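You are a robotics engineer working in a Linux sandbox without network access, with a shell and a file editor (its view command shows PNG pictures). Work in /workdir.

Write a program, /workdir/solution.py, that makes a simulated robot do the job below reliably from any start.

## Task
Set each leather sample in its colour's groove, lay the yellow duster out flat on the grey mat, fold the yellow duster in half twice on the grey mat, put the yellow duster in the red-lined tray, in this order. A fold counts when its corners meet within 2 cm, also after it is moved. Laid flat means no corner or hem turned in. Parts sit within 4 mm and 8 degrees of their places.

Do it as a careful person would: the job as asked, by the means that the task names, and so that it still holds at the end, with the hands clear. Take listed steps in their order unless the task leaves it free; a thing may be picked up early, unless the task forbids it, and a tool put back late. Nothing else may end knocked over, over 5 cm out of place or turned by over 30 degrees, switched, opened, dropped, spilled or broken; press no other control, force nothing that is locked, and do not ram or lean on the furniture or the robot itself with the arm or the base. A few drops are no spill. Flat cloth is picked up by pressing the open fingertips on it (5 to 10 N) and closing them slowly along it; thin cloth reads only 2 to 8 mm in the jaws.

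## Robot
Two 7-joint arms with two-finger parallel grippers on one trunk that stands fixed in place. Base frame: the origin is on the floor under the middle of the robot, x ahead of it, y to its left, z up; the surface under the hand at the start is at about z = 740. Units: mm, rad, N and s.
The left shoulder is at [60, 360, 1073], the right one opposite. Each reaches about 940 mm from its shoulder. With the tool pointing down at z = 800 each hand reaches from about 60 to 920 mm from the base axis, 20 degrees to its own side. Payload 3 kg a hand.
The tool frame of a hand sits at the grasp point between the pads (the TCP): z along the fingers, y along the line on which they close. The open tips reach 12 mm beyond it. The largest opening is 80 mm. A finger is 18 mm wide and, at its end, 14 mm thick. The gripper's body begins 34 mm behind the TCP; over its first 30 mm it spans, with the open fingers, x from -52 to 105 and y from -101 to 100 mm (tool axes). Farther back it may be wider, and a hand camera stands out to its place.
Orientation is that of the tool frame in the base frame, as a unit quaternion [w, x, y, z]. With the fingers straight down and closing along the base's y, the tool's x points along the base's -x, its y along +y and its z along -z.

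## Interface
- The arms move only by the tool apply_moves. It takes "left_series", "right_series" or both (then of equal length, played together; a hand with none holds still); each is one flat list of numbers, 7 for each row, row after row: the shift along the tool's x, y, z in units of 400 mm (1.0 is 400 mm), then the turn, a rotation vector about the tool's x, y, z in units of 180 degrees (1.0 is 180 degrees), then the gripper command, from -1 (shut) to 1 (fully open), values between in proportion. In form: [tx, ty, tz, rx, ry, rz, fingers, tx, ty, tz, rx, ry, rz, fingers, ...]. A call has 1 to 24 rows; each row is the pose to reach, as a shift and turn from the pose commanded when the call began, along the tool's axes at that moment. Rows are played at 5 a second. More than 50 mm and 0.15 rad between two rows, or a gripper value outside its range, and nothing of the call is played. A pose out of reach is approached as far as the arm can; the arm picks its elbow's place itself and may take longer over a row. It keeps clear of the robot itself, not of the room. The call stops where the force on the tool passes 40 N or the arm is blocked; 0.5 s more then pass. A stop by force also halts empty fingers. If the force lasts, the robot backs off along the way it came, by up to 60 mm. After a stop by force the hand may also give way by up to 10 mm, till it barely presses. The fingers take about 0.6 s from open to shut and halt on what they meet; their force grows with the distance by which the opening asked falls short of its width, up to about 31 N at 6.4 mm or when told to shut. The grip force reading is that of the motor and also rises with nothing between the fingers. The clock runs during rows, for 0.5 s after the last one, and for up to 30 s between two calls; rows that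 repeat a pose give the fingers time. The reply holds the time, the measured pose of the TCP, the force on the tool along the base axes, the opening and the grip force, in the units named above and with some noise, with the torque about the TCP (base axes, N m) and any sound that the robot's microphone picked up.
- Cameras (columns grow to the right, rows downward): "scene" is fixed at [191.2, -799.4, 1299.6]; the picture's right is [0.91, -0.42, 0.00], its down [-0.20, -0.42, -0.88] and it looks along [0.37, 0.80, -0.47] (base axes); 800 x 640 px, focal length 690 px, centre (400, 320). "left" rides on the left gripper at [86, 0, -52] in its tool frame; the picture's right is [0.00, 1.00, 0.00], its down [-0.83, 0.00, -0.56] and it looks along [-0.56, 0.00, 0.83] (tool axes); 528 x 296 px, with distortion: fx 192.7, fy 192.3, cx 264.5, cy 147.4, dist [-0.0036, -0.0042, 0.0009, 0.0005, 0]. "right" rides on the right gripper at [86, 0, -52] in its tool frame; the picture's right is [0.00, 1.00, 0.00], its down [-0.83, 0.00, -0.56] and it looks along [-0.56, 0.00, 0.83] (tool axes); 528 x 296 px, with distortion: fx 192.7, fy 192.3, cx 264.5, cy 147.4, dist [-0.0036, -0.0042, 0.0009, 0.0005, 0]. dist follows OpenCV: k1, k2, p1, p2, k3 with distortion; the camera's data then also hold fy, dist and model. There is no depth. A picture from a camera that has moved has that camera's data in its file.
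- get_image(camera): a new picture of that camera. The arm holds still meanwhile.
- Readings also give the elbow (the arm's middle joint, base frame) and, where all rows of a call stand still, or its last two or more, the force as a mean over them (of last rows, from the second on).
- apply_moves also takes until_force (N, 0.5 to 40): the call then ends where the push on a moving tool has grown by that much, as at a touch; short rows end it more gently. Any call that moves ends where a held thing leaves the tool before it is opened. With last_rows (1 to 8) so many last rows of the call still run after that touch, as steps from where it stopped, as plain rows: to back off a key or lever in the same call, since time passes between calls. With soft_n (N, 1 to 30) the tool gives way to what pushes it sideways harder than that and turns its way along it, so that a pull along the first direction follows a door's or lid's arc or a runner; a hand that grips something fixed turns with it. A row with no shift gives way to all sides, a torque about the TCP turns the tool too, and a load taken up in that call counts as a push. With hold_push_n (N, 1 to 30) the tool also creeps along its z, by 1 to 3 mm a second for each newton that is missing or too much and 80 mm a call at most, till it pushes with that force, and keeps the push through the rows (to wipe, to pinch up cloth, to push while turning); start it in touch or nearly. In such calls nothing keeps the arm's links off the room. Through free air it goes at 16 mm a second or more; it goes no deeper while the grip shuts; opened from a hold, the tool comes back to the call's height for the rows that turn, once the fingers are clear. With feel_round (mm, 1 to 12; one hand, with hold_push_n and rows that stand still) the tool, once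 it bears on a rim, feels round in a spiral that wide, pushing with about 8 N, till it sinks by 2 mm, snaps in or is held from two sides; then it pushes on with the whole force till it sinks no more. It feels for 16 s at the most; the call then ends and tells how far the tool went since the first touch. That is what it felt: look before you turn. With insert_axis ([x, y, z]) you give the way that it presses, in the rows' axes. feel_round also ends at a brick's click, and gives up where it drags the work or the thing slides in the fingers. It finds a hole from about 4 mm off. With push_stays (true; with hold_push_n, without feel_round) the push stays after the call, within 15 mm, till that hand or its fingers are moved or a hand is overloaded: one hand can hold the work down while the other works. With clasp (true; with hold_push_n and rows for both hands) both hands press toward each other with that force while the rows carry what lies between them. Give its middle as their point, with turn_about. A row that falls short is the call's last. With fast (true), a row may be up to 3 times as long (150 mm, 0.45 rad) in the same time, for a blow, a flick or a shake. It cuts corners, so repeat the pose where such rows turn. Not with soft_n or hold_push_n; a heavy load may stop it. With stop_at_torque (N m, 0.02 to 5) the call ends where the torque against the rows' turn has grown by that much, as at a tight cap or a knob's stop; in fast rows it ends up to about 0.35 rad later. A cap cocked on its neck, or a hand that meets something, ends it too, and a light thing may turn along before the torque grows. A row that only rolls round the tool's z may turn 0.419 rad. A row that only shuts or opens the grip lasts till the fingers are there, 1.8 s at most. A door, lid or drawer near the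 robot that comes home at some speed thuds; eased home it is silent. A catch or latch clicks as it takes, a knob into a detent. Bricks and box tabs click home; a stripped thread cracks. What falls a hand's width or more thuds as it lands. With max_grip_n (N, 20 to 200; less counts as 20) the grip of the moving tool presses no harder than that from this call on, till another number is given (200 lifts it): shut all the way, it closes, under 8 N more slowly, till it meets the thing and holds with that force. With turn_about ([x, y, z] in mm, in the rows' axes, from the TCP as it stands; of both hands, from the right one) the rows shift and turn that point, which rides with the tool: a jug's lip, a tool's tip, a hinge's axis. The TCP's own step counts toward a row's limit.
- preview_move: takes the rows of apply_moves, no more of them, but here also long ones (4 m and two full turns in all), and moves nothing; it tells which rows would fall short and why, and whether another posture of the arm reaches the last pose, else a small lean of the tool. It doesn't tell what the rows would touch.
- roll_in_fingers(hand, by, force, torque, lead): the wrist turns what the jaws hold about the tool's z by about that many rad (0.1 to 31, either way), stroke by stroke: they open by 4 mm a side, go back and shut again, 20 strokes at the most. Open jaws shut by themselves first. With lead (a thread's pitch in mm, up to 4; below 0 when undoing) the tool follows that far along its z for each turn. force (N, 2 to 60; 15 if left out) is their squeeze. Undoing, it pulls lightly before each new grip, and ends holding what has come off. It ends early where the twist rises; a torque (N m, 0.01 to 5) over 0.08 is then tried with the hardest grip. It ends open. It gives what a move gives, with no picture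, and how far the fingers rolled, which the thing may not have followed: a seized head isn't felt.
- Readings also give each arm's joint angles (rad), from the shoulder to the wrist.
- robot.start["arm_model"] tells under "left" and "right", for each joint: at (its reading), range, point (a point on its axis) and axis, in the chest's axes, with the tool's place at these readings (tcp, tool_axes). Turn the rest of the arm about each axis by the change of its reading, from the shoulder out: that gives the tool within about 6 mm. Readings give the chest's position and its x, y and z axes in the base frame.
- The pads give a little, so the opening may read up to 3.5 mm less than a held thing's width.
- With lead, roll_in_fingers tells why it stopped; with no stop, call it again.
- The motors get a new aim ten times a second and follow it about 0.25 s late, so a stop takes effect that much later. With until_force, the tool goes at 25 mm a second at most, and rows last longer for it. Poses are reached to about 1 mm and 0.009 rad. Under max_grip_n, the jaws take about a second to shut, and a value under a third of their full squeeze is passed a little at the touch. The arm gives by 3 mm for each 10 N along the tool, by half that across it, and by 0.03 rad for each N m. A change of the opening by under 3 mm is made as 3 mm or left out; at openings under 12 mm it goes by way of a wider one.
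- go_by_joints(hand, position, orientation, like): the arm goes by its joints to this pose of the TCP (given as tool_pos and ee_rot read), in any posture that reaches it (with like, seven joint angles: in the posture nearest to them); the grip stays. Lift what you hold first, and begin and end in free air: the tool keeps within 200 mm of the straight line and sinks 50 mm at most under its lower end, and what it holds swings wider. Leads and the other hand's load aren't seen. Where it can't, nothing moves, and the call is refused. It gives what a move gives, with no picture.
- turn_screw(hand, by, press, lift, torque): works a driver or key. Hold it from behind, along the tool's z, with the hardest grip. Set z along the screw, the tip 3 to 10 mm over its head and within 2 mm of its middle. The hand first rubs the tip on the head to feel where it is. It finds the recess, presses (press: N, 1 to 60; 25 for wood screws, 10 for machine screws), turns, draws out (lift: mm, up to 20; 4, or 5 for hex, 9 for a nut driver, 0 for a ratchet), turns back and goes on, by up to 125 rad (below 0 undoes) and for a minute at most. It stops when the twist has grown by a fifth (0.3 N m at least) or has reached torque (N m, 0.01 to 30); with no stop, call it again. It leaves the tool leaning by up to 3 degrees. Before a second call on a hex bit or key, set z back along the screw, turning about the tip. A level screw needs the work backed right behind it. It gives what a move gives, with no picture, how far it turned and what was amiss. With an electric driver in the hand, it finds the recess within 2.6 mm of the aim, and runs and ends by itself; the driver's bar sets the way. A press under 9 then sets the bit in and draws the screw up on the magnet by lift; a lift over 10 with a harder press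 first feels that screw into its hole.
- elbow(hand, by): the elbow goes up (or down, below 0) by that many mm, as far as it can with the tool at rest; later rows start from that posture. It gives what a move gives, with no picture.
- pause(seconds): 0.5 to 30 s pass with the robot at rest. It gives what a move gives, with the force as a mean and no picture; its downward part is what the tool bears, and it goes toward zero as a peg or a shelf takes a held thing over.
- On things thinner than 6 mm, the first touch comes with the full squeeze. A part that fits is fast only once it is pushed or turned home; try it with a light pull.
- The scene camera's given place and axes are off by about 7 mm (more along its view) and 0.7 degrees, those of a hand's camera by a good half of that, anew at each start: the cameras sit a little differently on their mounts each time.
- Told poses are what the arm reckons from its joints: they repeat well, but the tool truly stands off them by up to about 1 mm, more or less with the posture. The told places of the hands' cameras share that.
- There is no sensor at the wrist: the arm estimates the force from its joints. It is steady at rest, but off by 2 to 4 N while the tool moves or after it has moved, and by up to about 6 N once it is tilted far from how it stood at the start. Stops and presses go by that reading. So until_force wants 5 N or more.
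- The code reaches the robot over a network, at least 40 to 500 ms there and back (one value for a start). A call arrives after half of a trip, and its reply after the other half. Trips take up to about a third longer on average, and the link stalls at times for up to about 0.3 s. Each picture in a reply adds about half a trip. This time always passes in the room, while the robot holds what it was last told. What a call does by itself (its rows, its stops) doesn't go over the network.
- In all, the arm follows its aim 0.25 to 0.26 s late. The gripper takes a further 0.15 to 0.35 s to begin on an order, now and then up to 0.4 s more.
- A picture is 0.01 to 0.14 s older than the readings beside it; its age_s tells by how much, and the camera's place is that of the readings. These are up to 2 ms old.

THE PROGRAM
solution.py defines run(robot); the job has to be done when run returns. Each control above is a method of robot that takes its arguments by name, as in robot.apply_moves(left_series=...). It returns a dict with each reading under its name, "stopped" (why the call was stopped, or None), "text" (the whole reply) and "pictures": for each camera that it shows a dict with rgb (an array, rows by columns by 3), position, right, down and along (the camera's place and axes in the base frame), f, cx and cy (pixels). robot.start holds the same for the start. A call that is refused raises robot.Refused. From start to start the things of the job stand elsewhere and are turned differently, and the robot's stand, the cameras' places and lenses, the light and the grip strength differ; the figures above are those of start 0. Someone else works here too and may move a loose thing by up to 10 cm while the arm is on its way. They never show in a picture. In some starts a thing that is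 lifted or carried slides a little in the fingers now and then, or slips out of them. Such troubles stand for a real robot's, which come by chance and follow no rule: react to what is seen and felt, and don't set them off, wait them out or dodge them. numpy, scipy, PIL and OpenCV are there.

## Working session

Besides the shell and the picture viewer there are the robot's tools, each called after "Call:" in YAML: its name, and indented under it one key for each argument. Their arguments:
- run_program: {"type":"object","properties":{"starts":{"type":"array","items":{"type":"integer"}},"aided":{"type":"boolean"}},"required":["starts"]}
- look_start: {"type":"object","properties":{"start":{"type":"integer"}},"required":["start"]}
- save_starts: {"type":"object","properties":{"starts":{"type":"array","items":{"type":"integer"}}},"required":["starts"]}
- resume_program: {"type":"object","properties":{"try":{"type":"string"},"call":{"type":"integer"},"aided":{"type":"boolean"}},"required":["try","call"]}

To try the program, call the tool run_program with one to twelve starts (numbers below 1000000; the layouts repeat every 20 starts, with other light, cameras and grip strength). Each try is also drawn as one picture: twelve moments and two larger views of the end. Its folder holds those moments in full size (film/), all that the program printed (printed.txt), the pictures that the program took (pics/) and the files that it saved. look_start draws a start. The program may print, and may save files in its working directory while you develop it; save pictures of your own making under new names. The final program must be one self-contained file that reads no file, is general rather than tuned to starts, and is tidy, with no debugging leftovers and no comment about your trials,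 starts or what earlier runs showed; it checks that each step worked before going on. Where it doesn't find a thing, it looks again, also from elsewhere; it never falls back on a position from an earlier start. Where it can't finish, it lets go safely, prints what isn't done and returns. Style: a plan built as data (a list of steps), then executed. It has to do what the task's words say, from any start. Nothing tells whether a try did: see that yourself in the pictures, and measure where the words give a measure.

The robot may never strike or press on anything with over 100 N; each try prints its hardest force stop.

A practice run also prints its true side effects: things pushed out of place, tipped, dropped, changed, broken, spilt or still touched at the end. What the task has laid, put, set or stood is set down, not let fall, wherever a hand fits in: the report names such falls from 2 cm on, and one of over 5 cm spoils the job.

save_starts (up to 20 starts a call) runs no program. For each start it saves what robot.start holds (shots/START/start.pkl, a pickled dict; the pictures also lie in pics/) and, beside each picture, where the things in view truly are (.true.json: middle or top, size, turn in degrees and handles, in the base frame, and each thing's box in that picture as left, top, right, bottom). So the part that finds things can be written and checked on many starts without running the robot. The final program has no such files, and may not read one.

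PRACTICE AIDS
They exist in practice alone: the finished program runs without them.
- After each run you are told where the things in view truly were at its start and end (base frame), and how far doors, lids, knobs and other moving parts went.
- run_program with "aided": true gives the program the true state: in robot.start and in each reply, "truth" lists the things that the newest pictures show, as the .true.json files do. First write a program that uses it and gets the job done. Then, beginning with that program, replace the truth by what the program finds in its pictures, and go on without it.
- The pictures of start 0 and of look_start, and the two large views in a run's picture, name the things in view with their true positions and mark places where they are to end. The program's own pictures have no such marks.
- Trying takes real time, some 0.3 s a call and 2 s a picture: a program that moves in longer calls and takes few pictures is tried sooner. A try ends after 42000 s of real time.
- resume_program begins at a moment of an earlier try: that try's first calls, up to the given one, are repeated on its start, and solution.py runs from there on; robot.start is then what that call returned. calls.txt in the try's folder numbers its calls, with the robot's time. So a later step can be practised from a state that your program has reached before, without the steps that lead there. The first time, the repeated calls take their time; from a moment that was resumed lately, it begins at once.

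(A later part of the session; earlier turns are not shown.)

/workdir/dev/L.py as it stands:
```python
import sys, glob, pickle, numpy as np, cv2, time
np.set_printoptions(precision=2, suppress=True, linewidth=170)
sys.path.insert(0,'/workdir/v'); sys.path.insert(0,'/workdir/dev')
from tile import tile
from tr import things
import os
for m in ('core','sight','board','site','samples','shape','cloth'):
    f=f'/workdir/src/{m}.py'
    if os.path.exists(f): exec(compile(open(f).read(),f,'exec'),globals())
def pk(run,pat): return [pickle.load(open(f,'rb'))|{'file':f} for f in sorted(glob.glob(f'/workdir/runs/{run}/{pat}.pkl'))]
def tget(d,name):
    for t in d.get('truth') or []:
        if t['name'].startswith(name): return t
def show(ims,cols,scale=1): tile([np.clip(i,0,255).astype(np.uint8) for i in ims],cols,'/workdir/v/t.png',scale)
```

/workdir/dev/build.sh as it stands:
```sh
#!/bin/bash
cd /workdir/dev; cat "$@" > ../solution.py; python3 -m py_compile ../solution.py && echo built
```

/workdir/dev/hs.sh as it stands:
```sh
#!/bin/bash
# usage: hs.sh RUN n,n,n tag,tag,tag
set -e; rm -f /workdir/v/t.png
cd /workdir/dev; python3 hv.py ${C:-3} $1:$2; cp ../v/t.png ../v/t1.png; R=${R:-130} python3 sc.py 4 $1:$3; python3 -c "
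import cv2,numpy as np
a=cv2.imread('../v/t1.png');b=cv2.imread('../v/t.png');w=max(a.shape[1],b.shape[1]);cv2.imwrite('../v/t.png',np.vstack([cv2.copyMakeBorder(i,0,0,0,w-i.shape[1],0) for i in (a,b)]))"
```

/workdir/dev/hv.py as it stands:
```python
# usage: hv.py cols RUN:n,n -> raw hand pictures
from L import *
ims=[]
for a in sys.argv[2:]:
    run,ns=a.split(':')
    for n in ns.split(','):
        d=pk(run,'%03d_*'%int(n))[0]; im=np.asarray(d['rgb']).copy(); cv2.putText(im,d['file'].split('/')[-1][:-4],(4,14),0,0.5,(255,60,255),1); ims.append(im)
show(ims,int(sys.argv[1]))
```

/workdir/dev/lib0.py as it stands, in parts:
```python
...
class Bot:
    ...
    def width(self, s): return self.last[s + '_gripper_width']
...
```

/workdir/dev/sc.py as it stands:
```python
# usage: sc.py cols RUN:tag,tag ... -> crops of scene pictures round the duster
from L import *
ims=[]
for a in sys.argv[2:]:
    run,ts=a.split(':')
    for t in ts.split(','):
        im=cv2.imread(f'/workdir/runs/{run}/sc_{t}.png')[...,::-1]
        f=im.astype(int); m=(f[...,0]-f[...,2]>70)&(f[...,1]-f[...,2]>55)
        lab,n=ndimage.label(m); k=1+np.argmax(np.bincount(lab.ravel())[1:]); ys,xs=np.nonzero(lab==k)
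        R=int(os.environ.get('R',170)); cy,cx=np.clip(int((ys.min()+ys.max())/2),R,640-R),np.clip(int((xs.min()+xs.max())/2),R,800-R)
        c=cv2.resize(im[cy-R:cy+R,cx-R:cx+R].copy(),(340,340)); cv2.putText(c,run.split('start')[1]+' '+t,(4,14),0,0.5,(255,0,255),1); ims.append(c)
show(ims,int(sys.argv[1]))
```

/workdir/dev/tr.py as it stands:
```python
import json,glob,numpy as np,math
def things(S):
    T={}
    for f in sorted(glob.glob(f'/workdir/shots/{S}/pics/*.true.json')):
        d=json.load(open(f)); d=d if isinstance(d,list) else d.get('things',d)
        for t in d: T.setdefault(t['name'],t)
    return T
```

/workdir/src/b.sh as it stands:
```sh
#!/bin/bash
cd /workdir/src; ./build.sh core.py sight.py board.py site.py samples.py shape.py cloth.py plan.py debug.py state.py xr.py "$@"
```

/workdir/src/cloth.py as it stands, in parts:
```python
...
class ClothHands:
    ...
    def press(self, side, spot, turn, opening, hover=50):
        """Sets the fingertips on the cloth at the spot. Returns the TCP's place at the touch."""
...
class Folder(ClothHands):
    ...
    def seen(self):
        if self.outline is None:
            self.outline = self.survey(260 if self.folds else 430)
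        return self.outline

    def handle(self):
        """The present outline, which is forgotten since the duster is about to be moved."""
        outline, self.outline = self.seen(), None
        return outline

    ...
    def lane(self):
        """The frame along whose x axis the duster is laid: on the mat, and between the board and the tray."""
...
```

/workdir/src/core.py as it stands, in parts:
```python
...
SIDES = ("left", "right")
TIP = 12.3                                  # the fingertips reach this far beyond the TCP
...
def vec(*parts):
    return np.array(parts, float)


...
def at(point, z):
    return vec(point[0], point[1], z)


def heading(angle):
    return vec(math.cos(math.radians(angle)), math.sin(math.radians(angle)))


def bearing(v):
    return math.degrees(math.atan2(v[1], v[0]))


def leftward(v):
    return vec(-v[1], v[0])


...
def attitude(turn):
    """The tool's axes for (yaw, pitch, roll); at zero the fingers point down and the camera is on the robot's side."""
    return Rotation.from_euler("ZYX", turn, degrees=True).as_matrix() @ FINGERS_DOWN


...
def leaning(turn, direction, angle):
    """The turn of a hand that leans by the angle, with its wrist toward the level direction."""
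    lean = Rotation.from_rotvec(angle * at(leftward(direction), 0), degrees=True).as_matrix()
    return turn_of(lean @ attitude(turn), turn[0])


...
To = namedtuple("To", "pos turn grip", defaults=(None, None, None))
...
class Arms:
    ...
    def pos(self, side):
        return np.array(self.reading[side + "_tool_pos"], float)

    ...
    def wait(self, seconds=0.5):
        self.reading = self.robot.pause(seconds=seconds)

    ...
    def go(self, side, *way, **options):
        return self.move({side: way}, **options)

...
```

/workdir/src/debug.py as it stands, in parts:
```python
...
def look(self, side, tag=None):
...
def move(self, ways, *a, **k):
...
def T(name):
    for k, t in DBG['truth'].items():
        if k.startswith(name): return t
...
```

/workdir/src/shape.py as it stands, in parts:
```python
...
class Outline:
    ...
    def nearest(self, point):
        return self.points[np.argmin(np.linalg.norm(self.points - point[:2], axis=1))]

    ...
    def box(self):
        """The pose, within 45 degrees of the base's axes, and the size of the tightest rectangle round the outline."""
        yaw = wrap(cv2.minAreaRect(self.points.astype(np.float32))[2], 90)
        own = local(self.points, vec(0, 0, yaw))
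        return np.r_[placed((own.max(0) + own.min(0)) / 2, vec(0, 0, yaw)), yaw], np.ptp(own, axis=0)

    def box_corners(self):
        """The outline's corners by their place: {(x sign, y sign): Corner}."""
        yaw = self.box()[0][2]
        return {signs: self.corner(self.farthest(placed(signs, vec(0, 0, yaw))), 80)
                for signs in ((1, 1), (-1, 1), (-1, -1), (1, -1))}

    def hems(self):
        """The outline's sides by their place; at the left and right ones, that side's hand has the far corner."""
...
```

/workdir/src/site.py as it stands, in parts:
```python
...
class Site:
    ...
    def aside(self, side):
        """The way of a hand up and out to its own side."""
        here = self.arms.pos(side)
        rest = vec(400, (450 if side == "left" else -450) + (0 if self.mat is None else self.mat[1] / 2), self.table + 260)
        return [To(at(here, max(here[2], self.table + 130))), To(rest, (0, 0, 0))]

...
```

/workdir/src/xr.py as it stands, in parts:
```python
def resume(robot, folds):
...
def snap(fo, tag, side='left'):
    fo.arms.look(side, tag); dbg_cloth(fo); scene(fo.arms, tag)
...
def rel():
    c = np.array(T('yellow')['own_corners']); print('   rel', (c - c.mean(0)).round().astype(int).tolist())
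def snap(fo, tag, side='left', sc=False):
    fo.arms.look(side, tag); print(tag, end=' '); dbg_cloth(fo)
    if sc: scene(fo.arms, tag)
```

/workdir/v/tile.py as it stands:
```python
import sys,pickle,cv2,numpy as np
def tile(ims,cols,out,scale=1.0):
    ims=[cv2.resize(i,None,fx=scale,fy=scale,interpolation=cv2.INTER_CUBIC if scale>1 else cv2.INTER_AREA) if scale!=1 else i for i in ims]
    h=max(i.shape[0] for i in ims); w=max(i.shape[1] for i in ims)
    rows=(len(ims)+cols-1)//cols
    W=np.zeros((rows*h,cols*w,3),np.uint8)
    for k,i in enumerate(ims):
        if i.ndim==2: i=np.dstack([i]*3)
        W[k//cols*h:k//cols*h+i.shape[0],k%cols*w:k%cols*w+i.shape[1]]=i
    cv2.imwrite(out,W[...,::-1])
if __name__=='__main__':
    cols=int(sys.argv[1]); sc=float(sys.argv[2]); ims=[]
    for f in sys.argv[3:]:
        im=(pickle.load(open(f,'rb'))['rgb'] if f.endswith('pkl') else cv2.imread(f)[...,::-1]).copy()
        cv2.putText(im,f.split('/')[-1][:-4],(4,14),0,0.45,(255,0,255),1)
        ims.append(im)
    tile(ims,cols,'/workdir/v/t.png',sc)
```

Call:
resume_program:
  try: "063_start10"
  call: 111
  aided: true

```text
start 10: the program ran to its end; ended at 314 s after 32 calls; force stops 0; side effects: none; picture: runs/080_start10/film.png
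truly, at the start (base frame, mm): grooved sample board middle [372.0, -301.0, 746.0], turned -89.0 degrees; tan leather sample middle [614.0, -395.0, 745.0], turned 98.0 degrees; black leather sample middle [505.0, -329.0, 745.0], turned -97.0 degrees; red leather sample middle [650.0, -305.0, 745.0], turned -74.0 degrees; teal leather sample middle [503.0, -227.0, 745.0], turned -101.0 degrees; brown studded leather sample middle [508.0, -392.0, 745.0], turned -93.0 degrees; silver glitter leather sample middle [506.0, -276.0, 745.0], turned -86.0 degrees; pink glitter leather sample middle [661.0, -217.0, 745.0], turned 118.0 degrees; yellow duster middle [636.0, 323.0, 758.0], its own corners [[706.0, 389.0, 741.0], [740.0, 310.0, 741.0], [557.0, 344.0, 741.0], [574.0, 383.0, 741.0]], 24% lying open; grey mat top [467.0, 10.0, 742.0], turned 90.0 degrees; cloth tray top [368.0, 325.0, 744.0], turned -90.0 degrees; sample leaflet middle [827.0, -231.0, 873.0], turned -91.0 degrees; red-lined tray middle [368.0, 325.0, 752.0], turned -90.0 degrees; blue-lined tray middle [632.0, -555.0, 750.0], turned -90.0 degrees; folded teal t-shirt middle [422.0, -552.0, 771.0], turned -89.0 degrees
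truly, at the end (base frame, mm): grooved sample board middle [372.0, -301.0, 746.0], turned -89.0 degrees; tan leather sample middle [614.0, -395.0, 745.0], turned 98.0 degrees; black leather sample middle [505.0, -329.0, 745.0], turned -97.0 degrees; red leather sample middle [650.0, -305.0, 745.0], turned -74.0 degrees; teal leather sample middle [503.0, -227.0, 745.0], turned -101.0 degrees; brown studded leather sample middle [508.0, -392.0, 745.0], turned -93.0 degrees; silver glitter leather sample middle [506.0, -276.0, 745.0], turned -86.0 degrees; pink glitter leather sample middle [661.0, -217.0, 745.0], turned 118.0 degrees; yellow duster middle [461.0, 78.0, 749.0], its own corners [[379.0, 142.0, 743.0], [404.0, 157.0, 743.0], [443.0, 48.0, 746.0], [410.0, 138.0, 758.0]], 26% lying open; grey mat top [467.0, 10.0, 742.0], turned 90.0 degrees; cloth tray top [368.0, 325.0, 744.0], turned -90.0 degrees; folded teal t-shirt middle [422.0, -552.0, 771.0], turned -89.0 degrees; folded teal t-shirt middle [425.0, -548.0, 750.0], turned -91.0 degrees; red-lined tray middle [368.0, 325.0, 752.0], turned -90.0 degrees; blue-lined tray middle [632.0, -555.0, 750.0], turned -90.0 degrees; pink tin middle [407.0, -755.0, 755.0], turned -90.0 degrees
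[2 t268 open 0.51 cov 0.49 box 150 303@7,-3 dent 6 fl 2 4 2 2 z 1 1 1 1 gaps 2 2]
    [[402, 155, 743], [404, 156, 743], [401, -141, 743], [401, -143, 743]]
z [np.float64(3.0), np.float64(3.2)] w 2.1 2.1
scooped [3 t286 open 0.48 z 1 1 1 6 gaps 19 28]
    [[381, 142, 743], [405, 157, 743], [406, -129, 743], [413, -112, 748]]
half [5 t290 open 0.34 z 1 1 12 108 gaps 28 136]
    [[381, 142, 743], [405, 157, 743], [497, -36, 753], [414, 6, 850]]
down [6 t295 open 0.26 z 1 1 5 7 gaps 29 35 40 74 107 108]
    [[379, 142, 743], [404, 157, 743], [442, 56, 747], [414, 124, 749]]
off [7 t298 open 0.26 z 1 1 4 16 gaps 25 29 35 97 114 116]
    [[379, 142, 743], [404, 157, 743], [443, 48, 746], [410, 138, 758]]
untwist [1.201, 0.548, -0.824, 1.876, 0.555, 1.332, 0.12] [0.398, 0.393, 0.079, 1.904, 0.162, 1.211, 0.396] None
[8 t312 open 0.26 cov 0.25 box 157 150@-7,71 dent 11 fl 4 7 3 4 z 1 1 4 16 gaps 25 29 35 97 114 116]
   rel [[-30, 21, -4], [-5, 36, -4], [34, -73, -2], [1, 17, 10]]
313.9 60
```

```bash
cd /workdir/dev; ./hs.sh 080_start10 3,4,5,6,7,8 half,down,off
```

```text
(no output)
```

View /workdir/v/t.png

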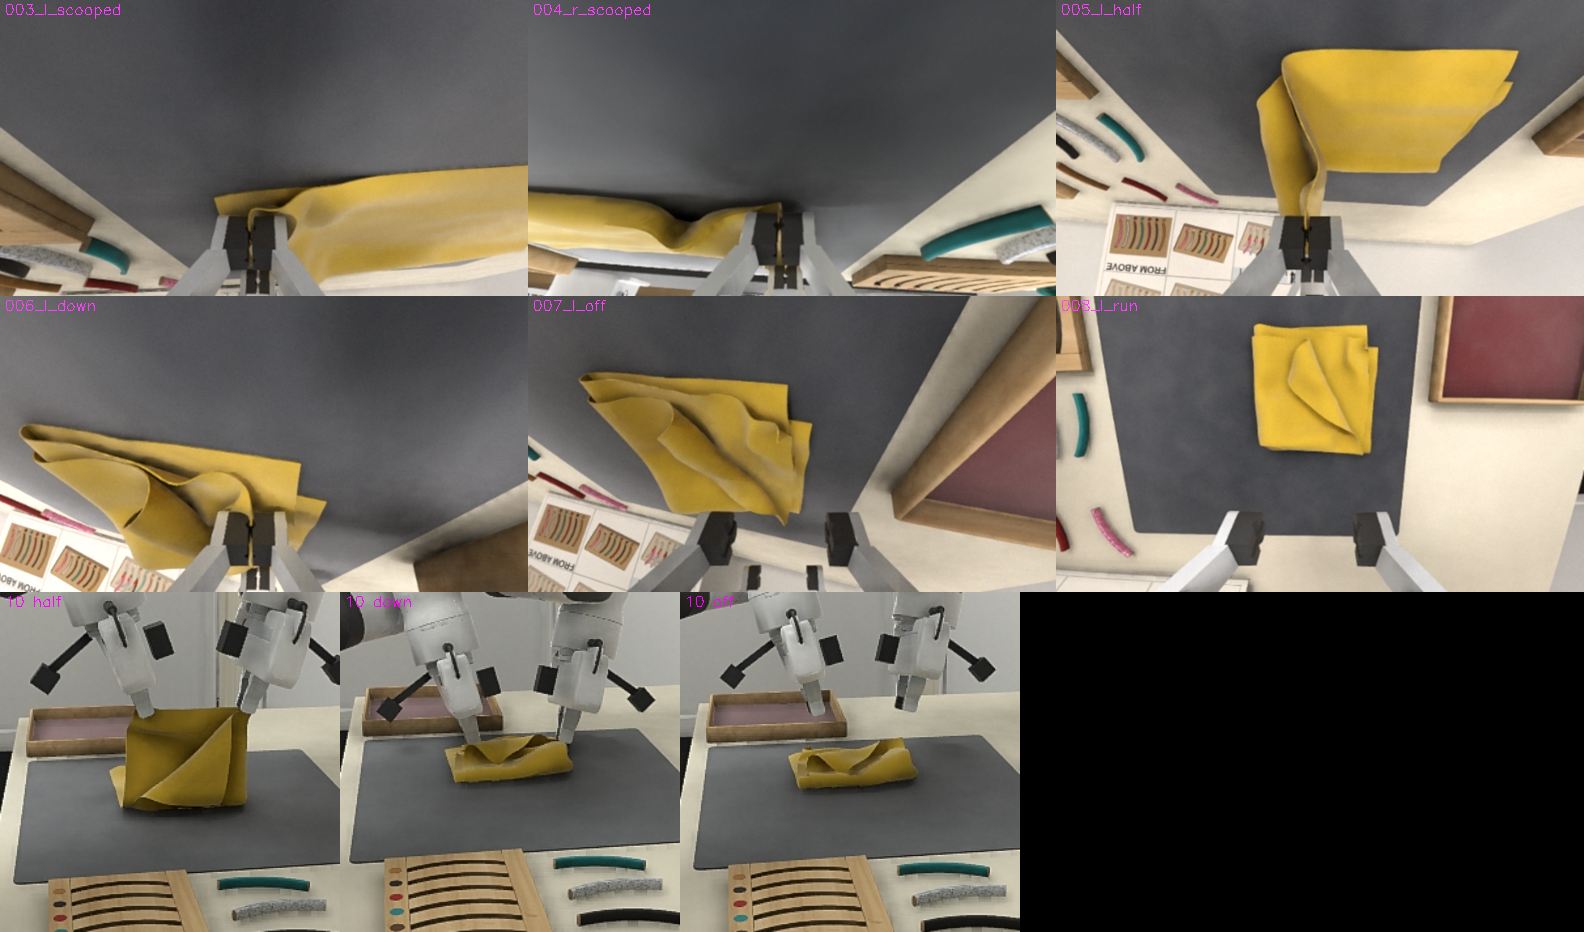

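```bash
cd /workdir/src; cat > x13.py <<'E'
def cs(): print('   ', np.array(T('yellow')['own_corners']).astype(int).tolist())
def tipto(p, turn, grip=None): return To(p - TIP * attitude(turn)[:, 2], turn, grip)
def scoop(fo, s, edge, out, yaw, lean, depth=28, opening=38):
    a = fo.arms; turn = leaning((yaw, 0, 0), out, lean)
    g = fo.press(s, edge + (opening / 2 - depth) * out, turn, opening, 40) - (0, 0, 1)
    a.go(s, *[To(g + at(-out * (opening - w) / 2, r), grip=w) for w, r in [(w, 0) for w in np.linspace(opening, 10, 6)[1:]] + [(10, 0), (0, 2), (0, 4), (0, 5), (0, 6)]])
    print('z %.1f' % (g[2] + 1 - fo.site.contact[s]), 'w', a.width(s)); snap(fo, 'scooped', s); cs()
def run(robot):
  try:
    site, fo, a = resume(robot, 1)
    o = fo.handle(); c = o.box_corners(); cs(); yaw = o.box()[0][2]; X, Y = heading(yaw), leftward(heading(yaw))
    ins = {'left': 12 * X, 'right': -11 * X}; sx = {'left': -1, 'right': 1}; ya = {'left': yaw, 'right': yaw + 180}; D = 28
    a.move({'left': [To(at(o.middle - (150, 0), 880), (0, -15, 0), 40)], 'right': [To(at(o.middle + (160, -280), 920), (180, -15, 0), 40)]})
    p0 = {s: at(c[sx[s], -1].tip + ins[s] + D * Y, 750) for s in SIDES}; p1 = {s: at(c[sx[s], 1].tip + ins[s] - (D - 2) * Y, 752) for s in SIDES}
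    scoop(fo, 'left', c[-1, -1].tip + ins['left'], -Y, yaw, 1.8)
    a.go('left', tipto(p0['left'] + (0, 0, 9), (yaw, -28, 0)), step=10)
    scoop(fo, 'right', c[1, -1].tip + ins['right'], -Y, yaw + 180, 1.8)
    def way(s, us): return [tipto(p0[s] + (p1[s] - p0[s]) * (1 - math.cos(math.pi * u)) / 2 + (0, 0, 95 * math.sin(math.pi * u)), (ya[s], -14 - 4 * math.sin(math.pi * u), 0)) for u in us]
    a.move({s: way(s, np.linspace(0, 0.5, 7)[1:]) for s in SIDES}, step=20)
    snap(fo, 'half', 'left', True); cs()
    a.move({s: way(s, np.linspace(0.5, 1, 7)[1:]) for s in SIDES}, step=20)
    snap(fo, 'down', 'left', True); cs()
    a.move({s: [tipto(p1[s] + at(d * Y, z), (ya[s], -14, 0), g) for d, z, g in ((3, 1, 14), (10, 2, 30), (14, 2, 30), (50, 1, 30), (56, 40, 30))] for s in SIDES}, step=10)
    snap(fo, 'off', 'left', True); cs()
    a.move({s: [To(a.pos(s) + at(60 * sx[s] * X - 80 * Y, 100))] for s in SIDES})
    fo.spot, fo.folds = o.middle + 75 * Y, 2
    fo.seen(); rel()
  except Exception as e: print(traceback.format_exc()[-200:])
  print(robot.pause(seconds=0.5)['time_s'], round(_time.time() - _T0))
E
./b.sh x13.py
```

```text
built
```

Call:
resume_program:
  try: "063_start10"
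  call: 111
  aided: true

```text
start 10: the program ran to its end; ended at 318 s after 35 calls; force stops 0; side effects: none; picture: runs/081_start10/film.png
truly, at the start (base frame, mm): grooved sample board middle [372.0, -301.0, 746.0], turned -89.0 degrees; tan leather sample middle [614.0, -395.0, 745.0], turned 98.0 degrees; black leather sample middle [505.0, -329.0, 745.0], turned -97.0 degrees; red leather sample middle [650.0, -305.0, 745.0], turned -74.0 degrees; teal leather sample middle [503.0, -227.0, 745.0], turned -101.0 degrees; brown studded leather sample middle [508.0, -392.0, 745.0], turned -93.0 degrees; silver glitter leather sample middle [506.0, -276.0, 745.0], turned -86.0 degrees; pink glitter leather sample middle [661.0, -217.0, 745.0], turned 118.0 degrees; yellow duster middle [636.0, 323.0, 758.0], its own corners [[706.0, 389.0, 741.0], [740.0, 310.0, 741.0], [557.0, 344.0, 741.0], [574.0, 383.0, 741.0]], 24% lying open; grey mat top [467.0, 10.0, 742.0], turned 90.0 degrees; cloth tray top [368.0, 325.0, 744.0], turned -90.0 degrees; sample leaflet middle [827.0, -231.0, 873.0], turned -91.0 degrees; red-lined tray middle [368.0, 325.0, 752.0], turned -90.0 degrees; blue-lined tray middle [632.0, -555.0, 750.0], turned -90.0 degrees; folded teal t-shirt middle [422.0, -552.0, 771.0], turned -89.0 degrees
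truly, at the end (base frame, mm): grooved sample board middle [372.0, -301.0, 746.0], turned -89.0 degrees; tan leather sample middle [614.0, -395.0, 745.0], turned 98.0 degrees; black leather sample middle [505.0, -329.0, 745.0], turned -97.0 degrees; red leather sample middle [650.0, -305.0, 745.0], turned -74.0 degrees; teal leather sample middle [503.0, -227.0, 745.0], turned -101.0 degrees; brown studded leather sample middle [508.0, -392.0, 745.0], turned -93.0 degrees; silver glitter leather sample middle [506.0, -276.0, 745.0], turned -86.0 degrees; pink glitter leather sample middle [661.0, -217.0, 745.0], turned 118.0 degrees; yellow duster middle [448.0, 53.0, 748.0], its own corners [[373.0, 135.0, 743.0], [404.0, 156.0, 743.0], [361.0, -90.0, 748.0], [413.0, 162.0, 765.0]], 38% lying open; grey mat top [467.0, 10.0, 742.0], turned 90.0 degrees; cloth tray top [368.0, 325.0, 744.0], turned -90.0 degrees; folded teal t-shirt middle [422.0, -552.0, 771.0], turned -89.0 degrees; folded teal t-shirt middle [425.0, -548.0, 750.0], turned -91.0 degrees; red-lined tray middle [368.0, 325.0, 752.0], turned -90.0 degrees; blue-lined tray middle [632.0, -555.0, 750.0], turned -90.0 degrees; pink tin middle [407.0, -755.0, 755.0], turned -90.0 degrees
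[2 t269 open 0.51 cov 0.49 box 150 303@7,-2 dent 6 fl 2 4 1 1 z 1 1 1 1 gaps 2 2]
    [[402, 155, 743], [404, 156, 743], [401, -141, 743], [401, -143, 743]]
z 1.1 w 2.1
scooped [3 t283 open 0.50 z 1 1 1 6 gaps 28 37]
    [[374, 136, 743], [405, 156, 743], [401, -139, 743], [412, -114, 748]]
z 11.4 w 0.0
scooped [4 t296 open 0.50 z 1 1 1 14 gaps 31 37]
    [[374, 136, 743], [405, 156, 743], [403, -141, 743], [414, -115, 756]]
half [5 t300 open 0.46 z 1 1 1 103 gaps 37 169]
    [[374, 136, 743], [405, 156, 743], [402, -141, 743], [413, 7, 845]]
down [6 t303 open 0.38 z 1 1 6 9 gaps 28 37]
    [[374, 134, 743], [404, 156, 743], [377, -113, 748], [412, 130, 751]]
off [7 t306 open 0.38 z 1 1 6 23 gaps 25 37]
    [[373, 135, 743], [404, 156, 743], [361, -90, 748], [413, 162, 765]]
[8 t317 open 0.38 cov 0.36 box 163 272@-15,20 dent 34 fl 2 21 36 19 z 1 1 6 23 gaps 25 37]
   rel [[-15, 44, -7], [16, 65, -7], [-27, -181, -2], [25, 71, 15]]
318.1 67
```

```bash
cd /workdir/dev; python3 hv.py 3 081_start10:2,3,4; sed -n '118,130p' ../runs/081_start10/calls.txt | cut -c1-220; head -16 ../runs/081_start10/calls.txt | cut -c1-200
```

```text
118 273.1 s apply_moves
119 276.1 s apply_moves
120 278.7 s apply_moves
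121 280.8 s apply_moves
122 283.2 s apply_moves
123 283.3 s get_image
124 285.1 s apply_moves
125 287.9 s apply_moves
126 289.6 s apply_moves
127 291.1 s apply_moves
128 292.1 s apply_moves
129 293.4 s apply_moves
130 295.7 s apply_moves
1 2.4 s apply_moves
2 4.4 s apply_moves
3 4.5 s get_image
4 5.8 s apply_moves
5 5.9 s get_image
6 9.1 s apply_moves
7 9.2 s get_image
8 11.9 s apply_moves
9 12.0 s get_image
10 14.8 s apply_moves
11 15.0 s get_image
12 18.1 s apply_moves
13 18.2 s get_image
14 19.9 s apply_moves
15 22.1 s apply_moves
16 23.3 s apply_moves
```

View /workdir/v/t.png

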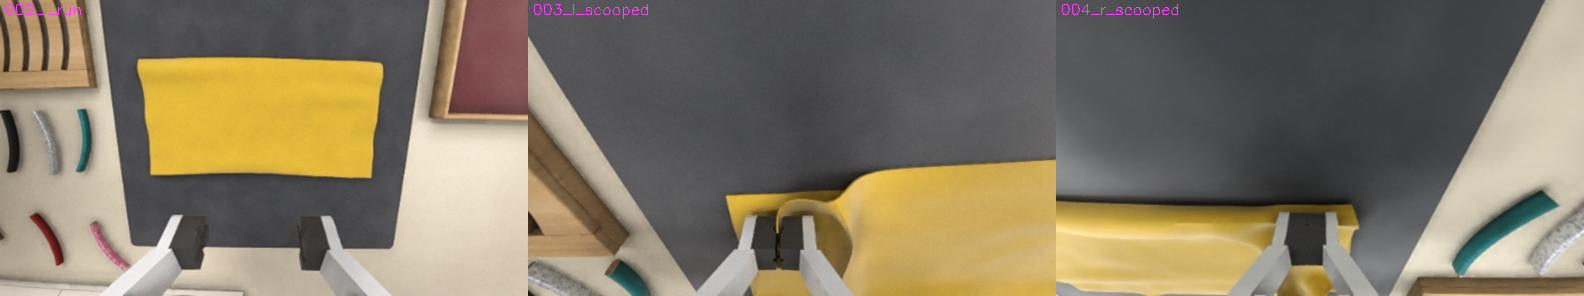

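```bash
cd /workdir/src; cp x13.py x16.py; cat > x13.py <<'E'
def cs(): print('   ', np.array(T('yellow')['own_corners']).astype(int).tolist())
def tipto(p, turn, grip=None): return To(p - TIP * attitude(turn)[:, 2], turn, grip)
def scoop(fo, s, edge, out, yaw, lean, depth=28, opening=38):
    a = fo.arms; turn = leaning((yaw, 0, 0), out, lean)
    g = fo.press(s, edge + (opening / 2 - depth) * out, turn, opening, 40) + (0, 0, 0.5)
    a.go(s, *[To(g + at(-out * (opening - w) / 2, r), grip=w) for w, r in [(w, 0) for w in np.linspace(opening, 10, 6)[1:]] + [(10, 0), (0, 1), (0, 2), (0, 3), (0, 4)]])
    print('z %.1f' % (g[2] - .5 - fo.site.contact[s]), 'w', a.width(s)); snap(fo, 'scooped', s); cs()
def run(robot):
  try:
    site, fo, a = resume(robot, 1)
    o = fo.handle(); ends, along, across = o.hems()['far']; lane = fo.lane(); cs()
    crease = o.nearest((ends["left"].tip + ends["right"].tip) / 2); yaw = bearing(across); W = o.box()[1].min()
    a.move({'left': [To(at(crease - 230 * across, 800), (yaw, -13, 0), 80)], 'right': [To(at(crease - 150 * along, 900), (yaw + 90, 0, 0), 40)]})
    scoop(fo, 'right', crease, across, yaw + 90, 2, 20, 34)
    p = at(crease - 20 * across, 742); t = leaning((yaw + 90, 0, 0), across, 28)
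    for d, z in ((12, 35), (35, 35), (35, 60), (60, 60), (60, 90)):
        a.go('right', tipto(p + at(d * across, z), t), step=8); snap(fo, 'up', 'left', True); cs()
  except Exception as e: print(traceback.format_exc()[-200:])
  print(robot.pause(seconds=0.5)['time_s'], round(_time.time() - _T0))
E
./b.sh x13.py
```

```text
built
```

Call:
resume_program:
  try: "063_start10"
  call: 111
  aided: true

```text
start 10: the program ran to its end; ended at 290 s after 27 calls; force stops 0; side effects: none; picture: runs/082_start10/film.png
truly, at the start (base frame, mm): grooved sample board middle [372.0, -301.0, 746.0], turned -89.0 degrees; tan leather sample middle [614.0, -395.0, 745.0], turned 98.0 degrees; black leather sample middle [505.0, -329.0, 745.0], turned -97.0 degrees; red leather sample middle [650.0, -305.0, 745.0], turned -74.0 degrees; teal leather sample middle [503.0, -227.0, 745.0], turned -101.0 degrees; brown studded leather sample middle [508.0, -392.0, 745.0], turned -93.0 degrees; silver glitter leather sample middle [506.0, -276.0, 745.0], turned -86.0 degrees; pink glitter leather sample middle [661.0, -217.0, 745.0], turned 118.0 degrees; yellow duster middle [636.0, 323.0, 758.0], its own corners [[706.0, 389.0, 741.0], [740.0, 310.0, 741.0], [557.0, 344.0, 741.0], [574.0, 383.0, 741.0]], 24% lying open; grey mat top [467.0, 10.0, 742.0], turned 90.0 degrees; cloth tray top [368.0, 325.0, 744.0], turned -90.0 degrees; sample leaflet middle [827.0, -231.0, 873.0], turned -91.0 degrees; red-lined tray middle [368.0, 325.0, 752.0], turned -90.0 degrees; blue-lined tray middle [632.0, -555.0, 750.0], turned -90.0 degrees; folded teal t-shirt middle [422.0, -552.0, 771.0], turned -89.0 degrees
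truly, at the end (base frame, mm): grooved sample board middle [372.0, -301.0, 746.0], turned -89.0 degrees; tan leather sample middle [614.0, -395.0, 745.0], turned 98.0 degrees; black leather sample middle [505.0, -329.0, 745.0], turned -97.0 degrees; red leather sample middle [650.0, -305.0, 745.0], turned -74.0 degrees; teal leather sample middle [503.0, -227.0, 745.0], turned -101.0 degrees; brown studded leather sample middle [508.0, -392.0, 745.0], turned -93.0 degrees; silver glitter leather sample middle [506.0, -276.0, 745.0], turned -86.0 degrees; pink glitter leather sample middle [661.0, -217.0, 745.0], turned 118.0 degrees; yellow duster middle [470.0, 7.0, 744.0], its own corners [[403.0, 152.0, 743.0], [404.0, 157.0, 743.0], [401.0, -141.0, 743.0], [402.0, -142.0, 743.0]], 51% lying open; grey mat top [467.0, 10.0, 742.0], turned 90.0 degrees; cloth tray top [368.0, 325.0, 744.0], turned -90.0 degrees; red-lined tray middle [368.0, 325.0, 752.0], turned -90.0 degrees; sample leaflet middle [827.0, -231.0, 873.0], turned -91.0 degrees
[2 t269 open 0.51 cov 0.49 box 150 303@7,-2 dent 6 fl 2 4 1 1 z 1 1 1 1 gaps 2 2]
    [[402, 155, 743], [404, 156, 743], [401, -141, 743], [401, -143, 743]]
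z 1.1 w 0.6
scooped [3 t279 open 0.51 z 1 1 1 1 gaps 1 5]
    [[403, 152, 743], [404, 157, 743], [401, -141, 743], [402, -142, 743]]
up [4 t281 open 0.51 z 1 1 1 1 gaps 1 5]
    [[403, 152, 743], [404, 157, 743], [401, -141, 743], [402, -142, 743]]
up [5 t283 open 0.51 z 1 1 1 1 gaps 1 5]
    [[403, 152, 743], [404, 157, 743], [401, -141, 743], [402, -142, 743]]
up [6 t285 open 0.51 z 1 1 1 1 gaps 1 5]
    [[403, 152, 743], [404, 157, 743], [401, -141, 743], [402, -142, 743]]
up [7 t287 open 0.51 z 1 1 1 1 gaps 1 5]
    [[403, 152, 743], [404, 157, 743], [401, -141, 743], [402, -142, 743]]
up [8 t289 open 0.51 z 1 1 1 1 gaps 1 5]
    [[403, 152, 743], [404, 157, 743], [401, -141, 743], [402, -142, 743]]
290.2 28
```

```bash
cd /workdir/dev; rm -f ../v/t.png; python3 hv.py 3 082_start10:3,4,5,6,7,8
```

```text
(no output)
```

View /workdir/v/t.png

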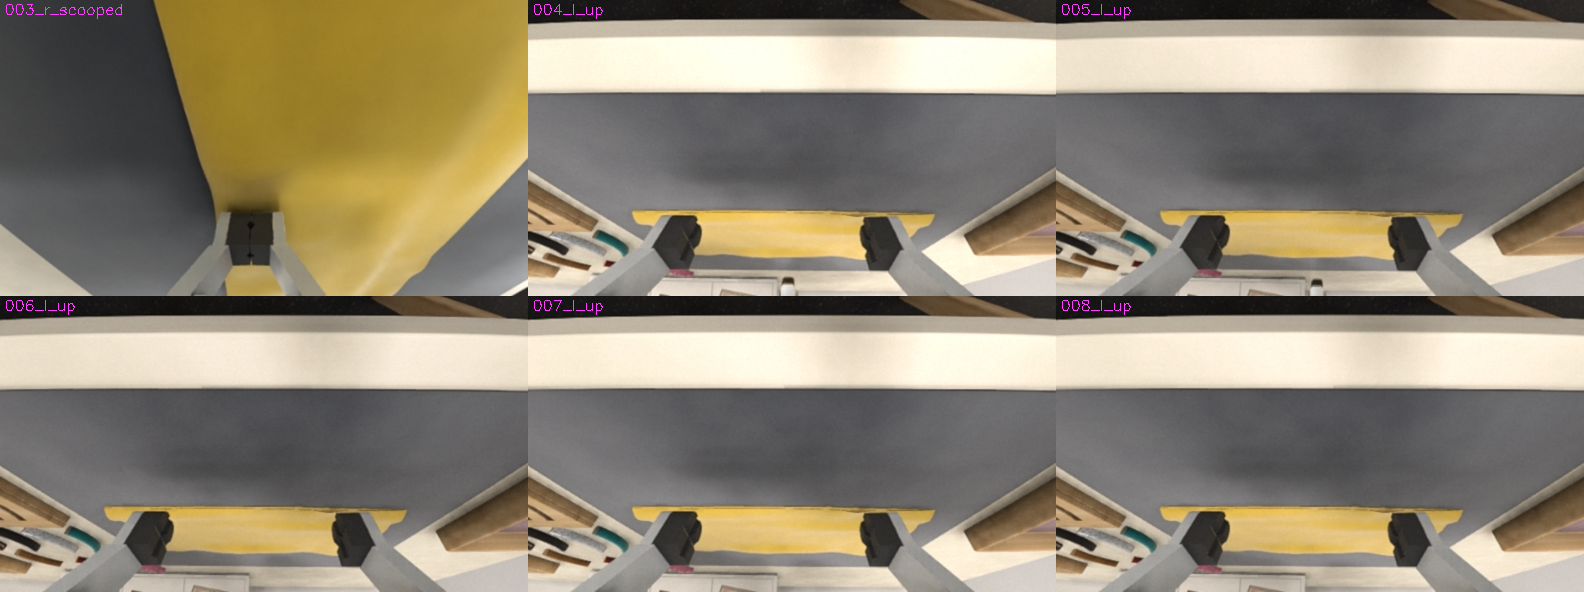

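```bash
cd /workdir/src; cp x13.py x17.py; cat > x15.py <<'E'
def cor(a, tag='p'):
    a.look('left', tag); return np.array(T('yellow')['own_corners']).astype(int)
def run(robot):
  try:
    site, fo, a = resume(robot, 1); a.move({'right': site.aside('right')})
    X, Y = vec(1, 0), vec(0, 1)
    for sgn, idx, lean in ((-1, (3, 2), 0.8), (1, (0, 1), 0.8)):
        c = cor(a, 'o'); out = sgn * Y; O, D = 52, 42
        tip = vec(c[list(idx), 0].max(), sgn * (sgn * c[list(idx), 1]).max())
        turn = leaning((0, 0, 0), out, lean)
        g = fo.press('left', tip + 16 * X + (O / 2 - D) * out, turn, O, hover=25) - (0, 0, 1)
        a.go('left', To(g)); a.wait()
        print('z%.1f' % (g[2] + 1 - site.contact['left']), a.reading['left_ft_force'], a.reading['left_torque'], (cor(a) - c).tolist())
        for ws in ((48, 44, 40, 36), (32, 28), (24, 20, 16, 12)):
            a.go('left', *[To(g + at(-out * (O - w) / 2 + 0.6 * X * (-1) ** i, 0), grip=w) for i, w in enumerate(ws)])
            print(a.width('left'), a.reading['left_ft_force'], a.reading['left_torque'], (cor(a) - c).tolist())
        a.go('left', *[To(g + at(-out * O / 2, r), grip=0) for r in (2, 4, 5, 6)]); print(a.width('left'), (cor(a) - c).tolist())
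        p = a.pos('left'); a.go('left', To(p + at(-20 * out + 10 * X, 40)), step=10); print(a.width('left'), (cor(a) - c).tolist())
        a.go('left', To(p), To(grip=20), To(p + at(22 * out, 2), grip=50), To(p + at(25 * out, 30)), step=10); print('off', (cor(a, 'o') - c).tolist())
  except Exception as e: print(traceback.format_exc()[-200:])
E
./b.sh x15.py; cat > ../dev/zz.py <<'E'
# usage: zz.py cols RUN pattern -> zoomed crops round the fingers
from L import *
show([cv2.resize(np.asarray(d['rgb'])[186:296,174:354],None,fx=1.45,fy=1.45,interpolation=cv2.INTER_CUBIC) for r in sys.argv[3:] for d in pk(r,sys.argv[2])],int(sys.argv[1]))
E
```

```text
built
```

Call:
resume_program:
  try: "063_start10"
  call: 111
  aided: true

```text
start 10: the program ran to its end; ended at 304 s after 38 calls; force stops 0; side effects: none; picture: runs/083_start10/film.png
truly, at the start (base frame, mm): grooved sample board middle [372.0, -301.0, 746.0], turned -89.0 degrees; tan leather sample middle [614.0, -395.0, 745.0], turned 98.0 degrees; black leather sample middle [505.0, -329.0, 745.0], turned -97.0 degrees; red leather sample middle [650.0, -305.0, 745.0], turned -74.0 degrees; teal leather sample middle [503.0, -227.0, 745.0], turned -101.0 degrees; brown studded leather sample middle [508.0, -392.0, 745.0], turned -93.0 degrees; silver glitter leather sample middle [506.0, -276.0, 745.0], turned -86.0 degrees; pink glitter leather sample middle [661.0, -217.0, 745.0], turned 118.0 degrees; yellow duster middle [636.0, 323.0, 758.0], its own corners [[706.0, 389.0, 741.0], [740.0, 310.0, 741.0], [557.0, 344.0, 741.0], [574.0, 383.0, 741.0]], 24% lying open; grey mat top [467.0, 10.0, 742.0], turned 90.0 degrees; cloth tray top [368.0, 325.0, 744.0],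 turned -90.0 degrees; sample leaflet middle [827.0, -231.0, 873.0], turned -91.0 degrees; red-lined tray middle [368.0, 325.0, 752.0], turned -90.0 degrees; blue-lined tray middle [632.0, -555.0, 750.0], turned -90.0 degrees; folded teal t-shirt middle [422.0, -552.0, 771.0], turned -89.0 degrees
truly, at the end (base frame, mm): grooved sample board middle [372.0, -301.0, 746.0], turned -89.0 degrees; tan leather sample middle [614.0, -395.0, 745.0], turned 98.0 degrees; black leather sample middle [505.0, -329.0, 745.0], turned -97.0 degrees; red leather sample middle [650.0, -305.0, 745.0], turned -74.0 degrees; teal leather sample middle [503.0, -227.0, 745.0], turned -101.0 degrees; brown studded leather sample middle [508.0, -392.0, 745.0], turned -93.0 degrees; silver glitter leather sample middle [506.0, -276.0, 745.0], turned -86.0 degrees; pink glitter leather sample middle [661.0, -217.0, 745.0], turned 118.0 degrees; yellow duster middle [466.0, 9.0, 745.0], its own corners [[401.0, 147.0, 753.0], [408.0, 139.0, 751.0], [392.0, -102.0, 743.0], [392.0, -120.0, 743.0]], 47% lying open; grey mat top [467.0, 10.0, 742.0], turned 90.0 degrees; cloth tray top [368.0, 325.0, 744.0], turned -90.0 degrees; red-lined tray middle [368.0, 325.0, 752.0], turned -90.0 degrees; folded teal t-shirt middle [422.0, -552.0, 771.0], turned -89.0 degrees; folded teal t-shirt middle [425.0, -548.0, 750.0], turned -91.0 degrees; blue-lined tray middle [632.0, -555.0, 750.0], turned -90.0 degrees; pink tin middle [407.0, -755.0, 755.0], turned -90.0 degrees
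z1.2 [1.1, -0.8, 1.2] [0.19, 0.17, 0.09] [[0, 0, 0], [0, 0, 0], [0, 0, 0], [0, 0, 1]]
34.8 [0.7, -1.9, 2.7] [0.22, 0.03, 0.12] [[-2, -4, 0], [0, 0, 0], [0, 4, 0], [-1, 6, 4]]
27.6 [2.7, -2.1, 4.4] [0.15, 0.04, 0.13] [[-2, -4, 0], [0, 0, 0], [2, 12, 0], [-1, 14, 5]]
10.8 [1.3, -4.2, 6.6] [0.19, -0.15, 0.12] [[-2, -4, 0], [0, 0, 0], [5, 28, 0], [3, 35, 28]]
2.7 [[-2, -4, 0], [0, 0, 0], [5, 42, 0], [1, 39, 28]]
2.1 [[-2, -4, 0], [0, 0, 0], [15, 62, 40], [11, 59, 68]]
off [[-2, -4, 0], [0, 0, 0], [-9, 39, 0], [-9, 23, 0]]
z1.4 [1.3, -0.5, 3.7] [0.12, 0.14, 0.13] [[0, -1, 0], [0, 0, 0], [0, 0, 0], [0, 0, 0]]
34.5 [1.5, 2.6, 7.9] [-0.09, 0.29, 0.09] [[1, -2, 9], [1, -6, 0], [0, 0, 0], [0, 0, 0]]
27.6 [2.4, 3.4, 7.9] [-0.12, 0.2, 0.04] [[1, -7, 17], [2, -17, 0], [0, 0, 0], [0, 0, 0]]
12.9 [3.1, 1.2, 2.7] [-0.1, 0.25, 0.05] [[2, -24, 25], [2, -30, 12], [0, 0, 0], [0, 0, 0]]
8.7 [[4, -26, 26], [1, -39, 10], [0, 0, 0], [0, 0, 0]]
2.7 [[10, -54, 72], [20, -61, 57], [0, 0, 0], [0, 0, 0]]
off [[1, -4, 10], [4, -17, 8], [0, 0, 0], [0, 0, 0]]
```

```bash
cd /workdir/dev; rm -f ../v/t.png; python3 zz.py 6 '*_p' 083_start10
```

```text
(no output)
```

View /workdir/v/t.png

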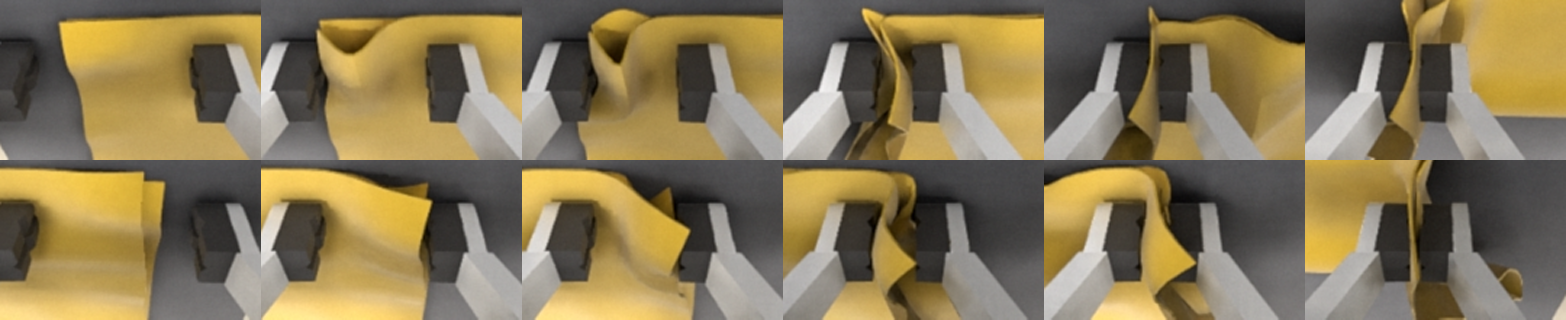

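```bash
cd /workdir; ls; ls src dev; wc -l src/*.py; cat src/build.sh src/b.sh 2>/dev/null; cat build.sh b.sh 2>/dev/null
```

```text
__pycache__
dev
pics
runs
shots
solution.py
src
start0
v
dev:
L.py
M031.pkl
build.sh
cal.py
cam.py
col.pkl
e1.py
e10.py
e11.py
e12.py
e13.py
e14.py
e15.py
e16.py
e17.py
e18.py
e19.py
e2.py
e20.py
e21.py
e22.py
e3.py
e4.py
e5.py
e6.py
e7.py
e8.py
e9.py
hs.sh
hv.py
hz.py
lay.py
lib0.py
pv.py
rs.py
sc.py
t1.py
t10.py
t11.py
t12.py
t13.py
t14.py
t15.py
t16.py
t17.py
t18.py
t19.py
t2.py
t20.py
t21.py
t22.py
t23.py
t24.py
t25.py
t26.py
t27.py
t28.py
t29.py
t3.py
t30.py
t31.py
t32.py
t4.py
t5.py
t6.py
t7.py
t8.py
t9.py
tr.py
zz.py

src:
b.sh
board.py
build.sh
cloth.py
cloth_v1.bak
cloth_v2.bak
core.py
debug.py
plan.py
samples.py
shape.py
sight.py
site.py
state.py
x1.py
x10.py
x11.py
x12.py
x13.py
x14.py
x15.py
x16.py
x17.py
x2.py
x3.py
x4.py
x5.py
x6.py
x7.py
x8.py
x9.py
xr.py
   251 src/board.py
   476 src/cloth.py
   272 src/core.py
    83 src/debug.py
    64 src/plan.py
   350 src/samples.py
   151 src/shape.py
   178 src/sight.py
   102 src/site.py
     1 src/state.py
    29 src/x1.py
    11 src/x10.py
    35 src/x11.py
     7 src/x12.py
    19 src/x13.py
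    18 src/x14.py
    20 src/x15.py
    29 src/x16.py
    19 src/x17.py
    13 src/x2.py
    12 src/x3.py
    17 src/x4.py
    18 src/x5.py
    28 src/x6.py
    18 src/x7.py
    29 src/x8.py
     7 src/x9.py
    20 src/xr.py
  2277 total
#!/bin/bash
cd /workdir/src; cat "$@" > ../solution.py; python3 -m py_compile ../solution.py && echo built
#!/bin/bash
cd /workdir/src; ./build.sh core.py sight.py board.py site.py samples.py shape.py cloth.py plan.py debug.py state.py xr.py "$@"
```

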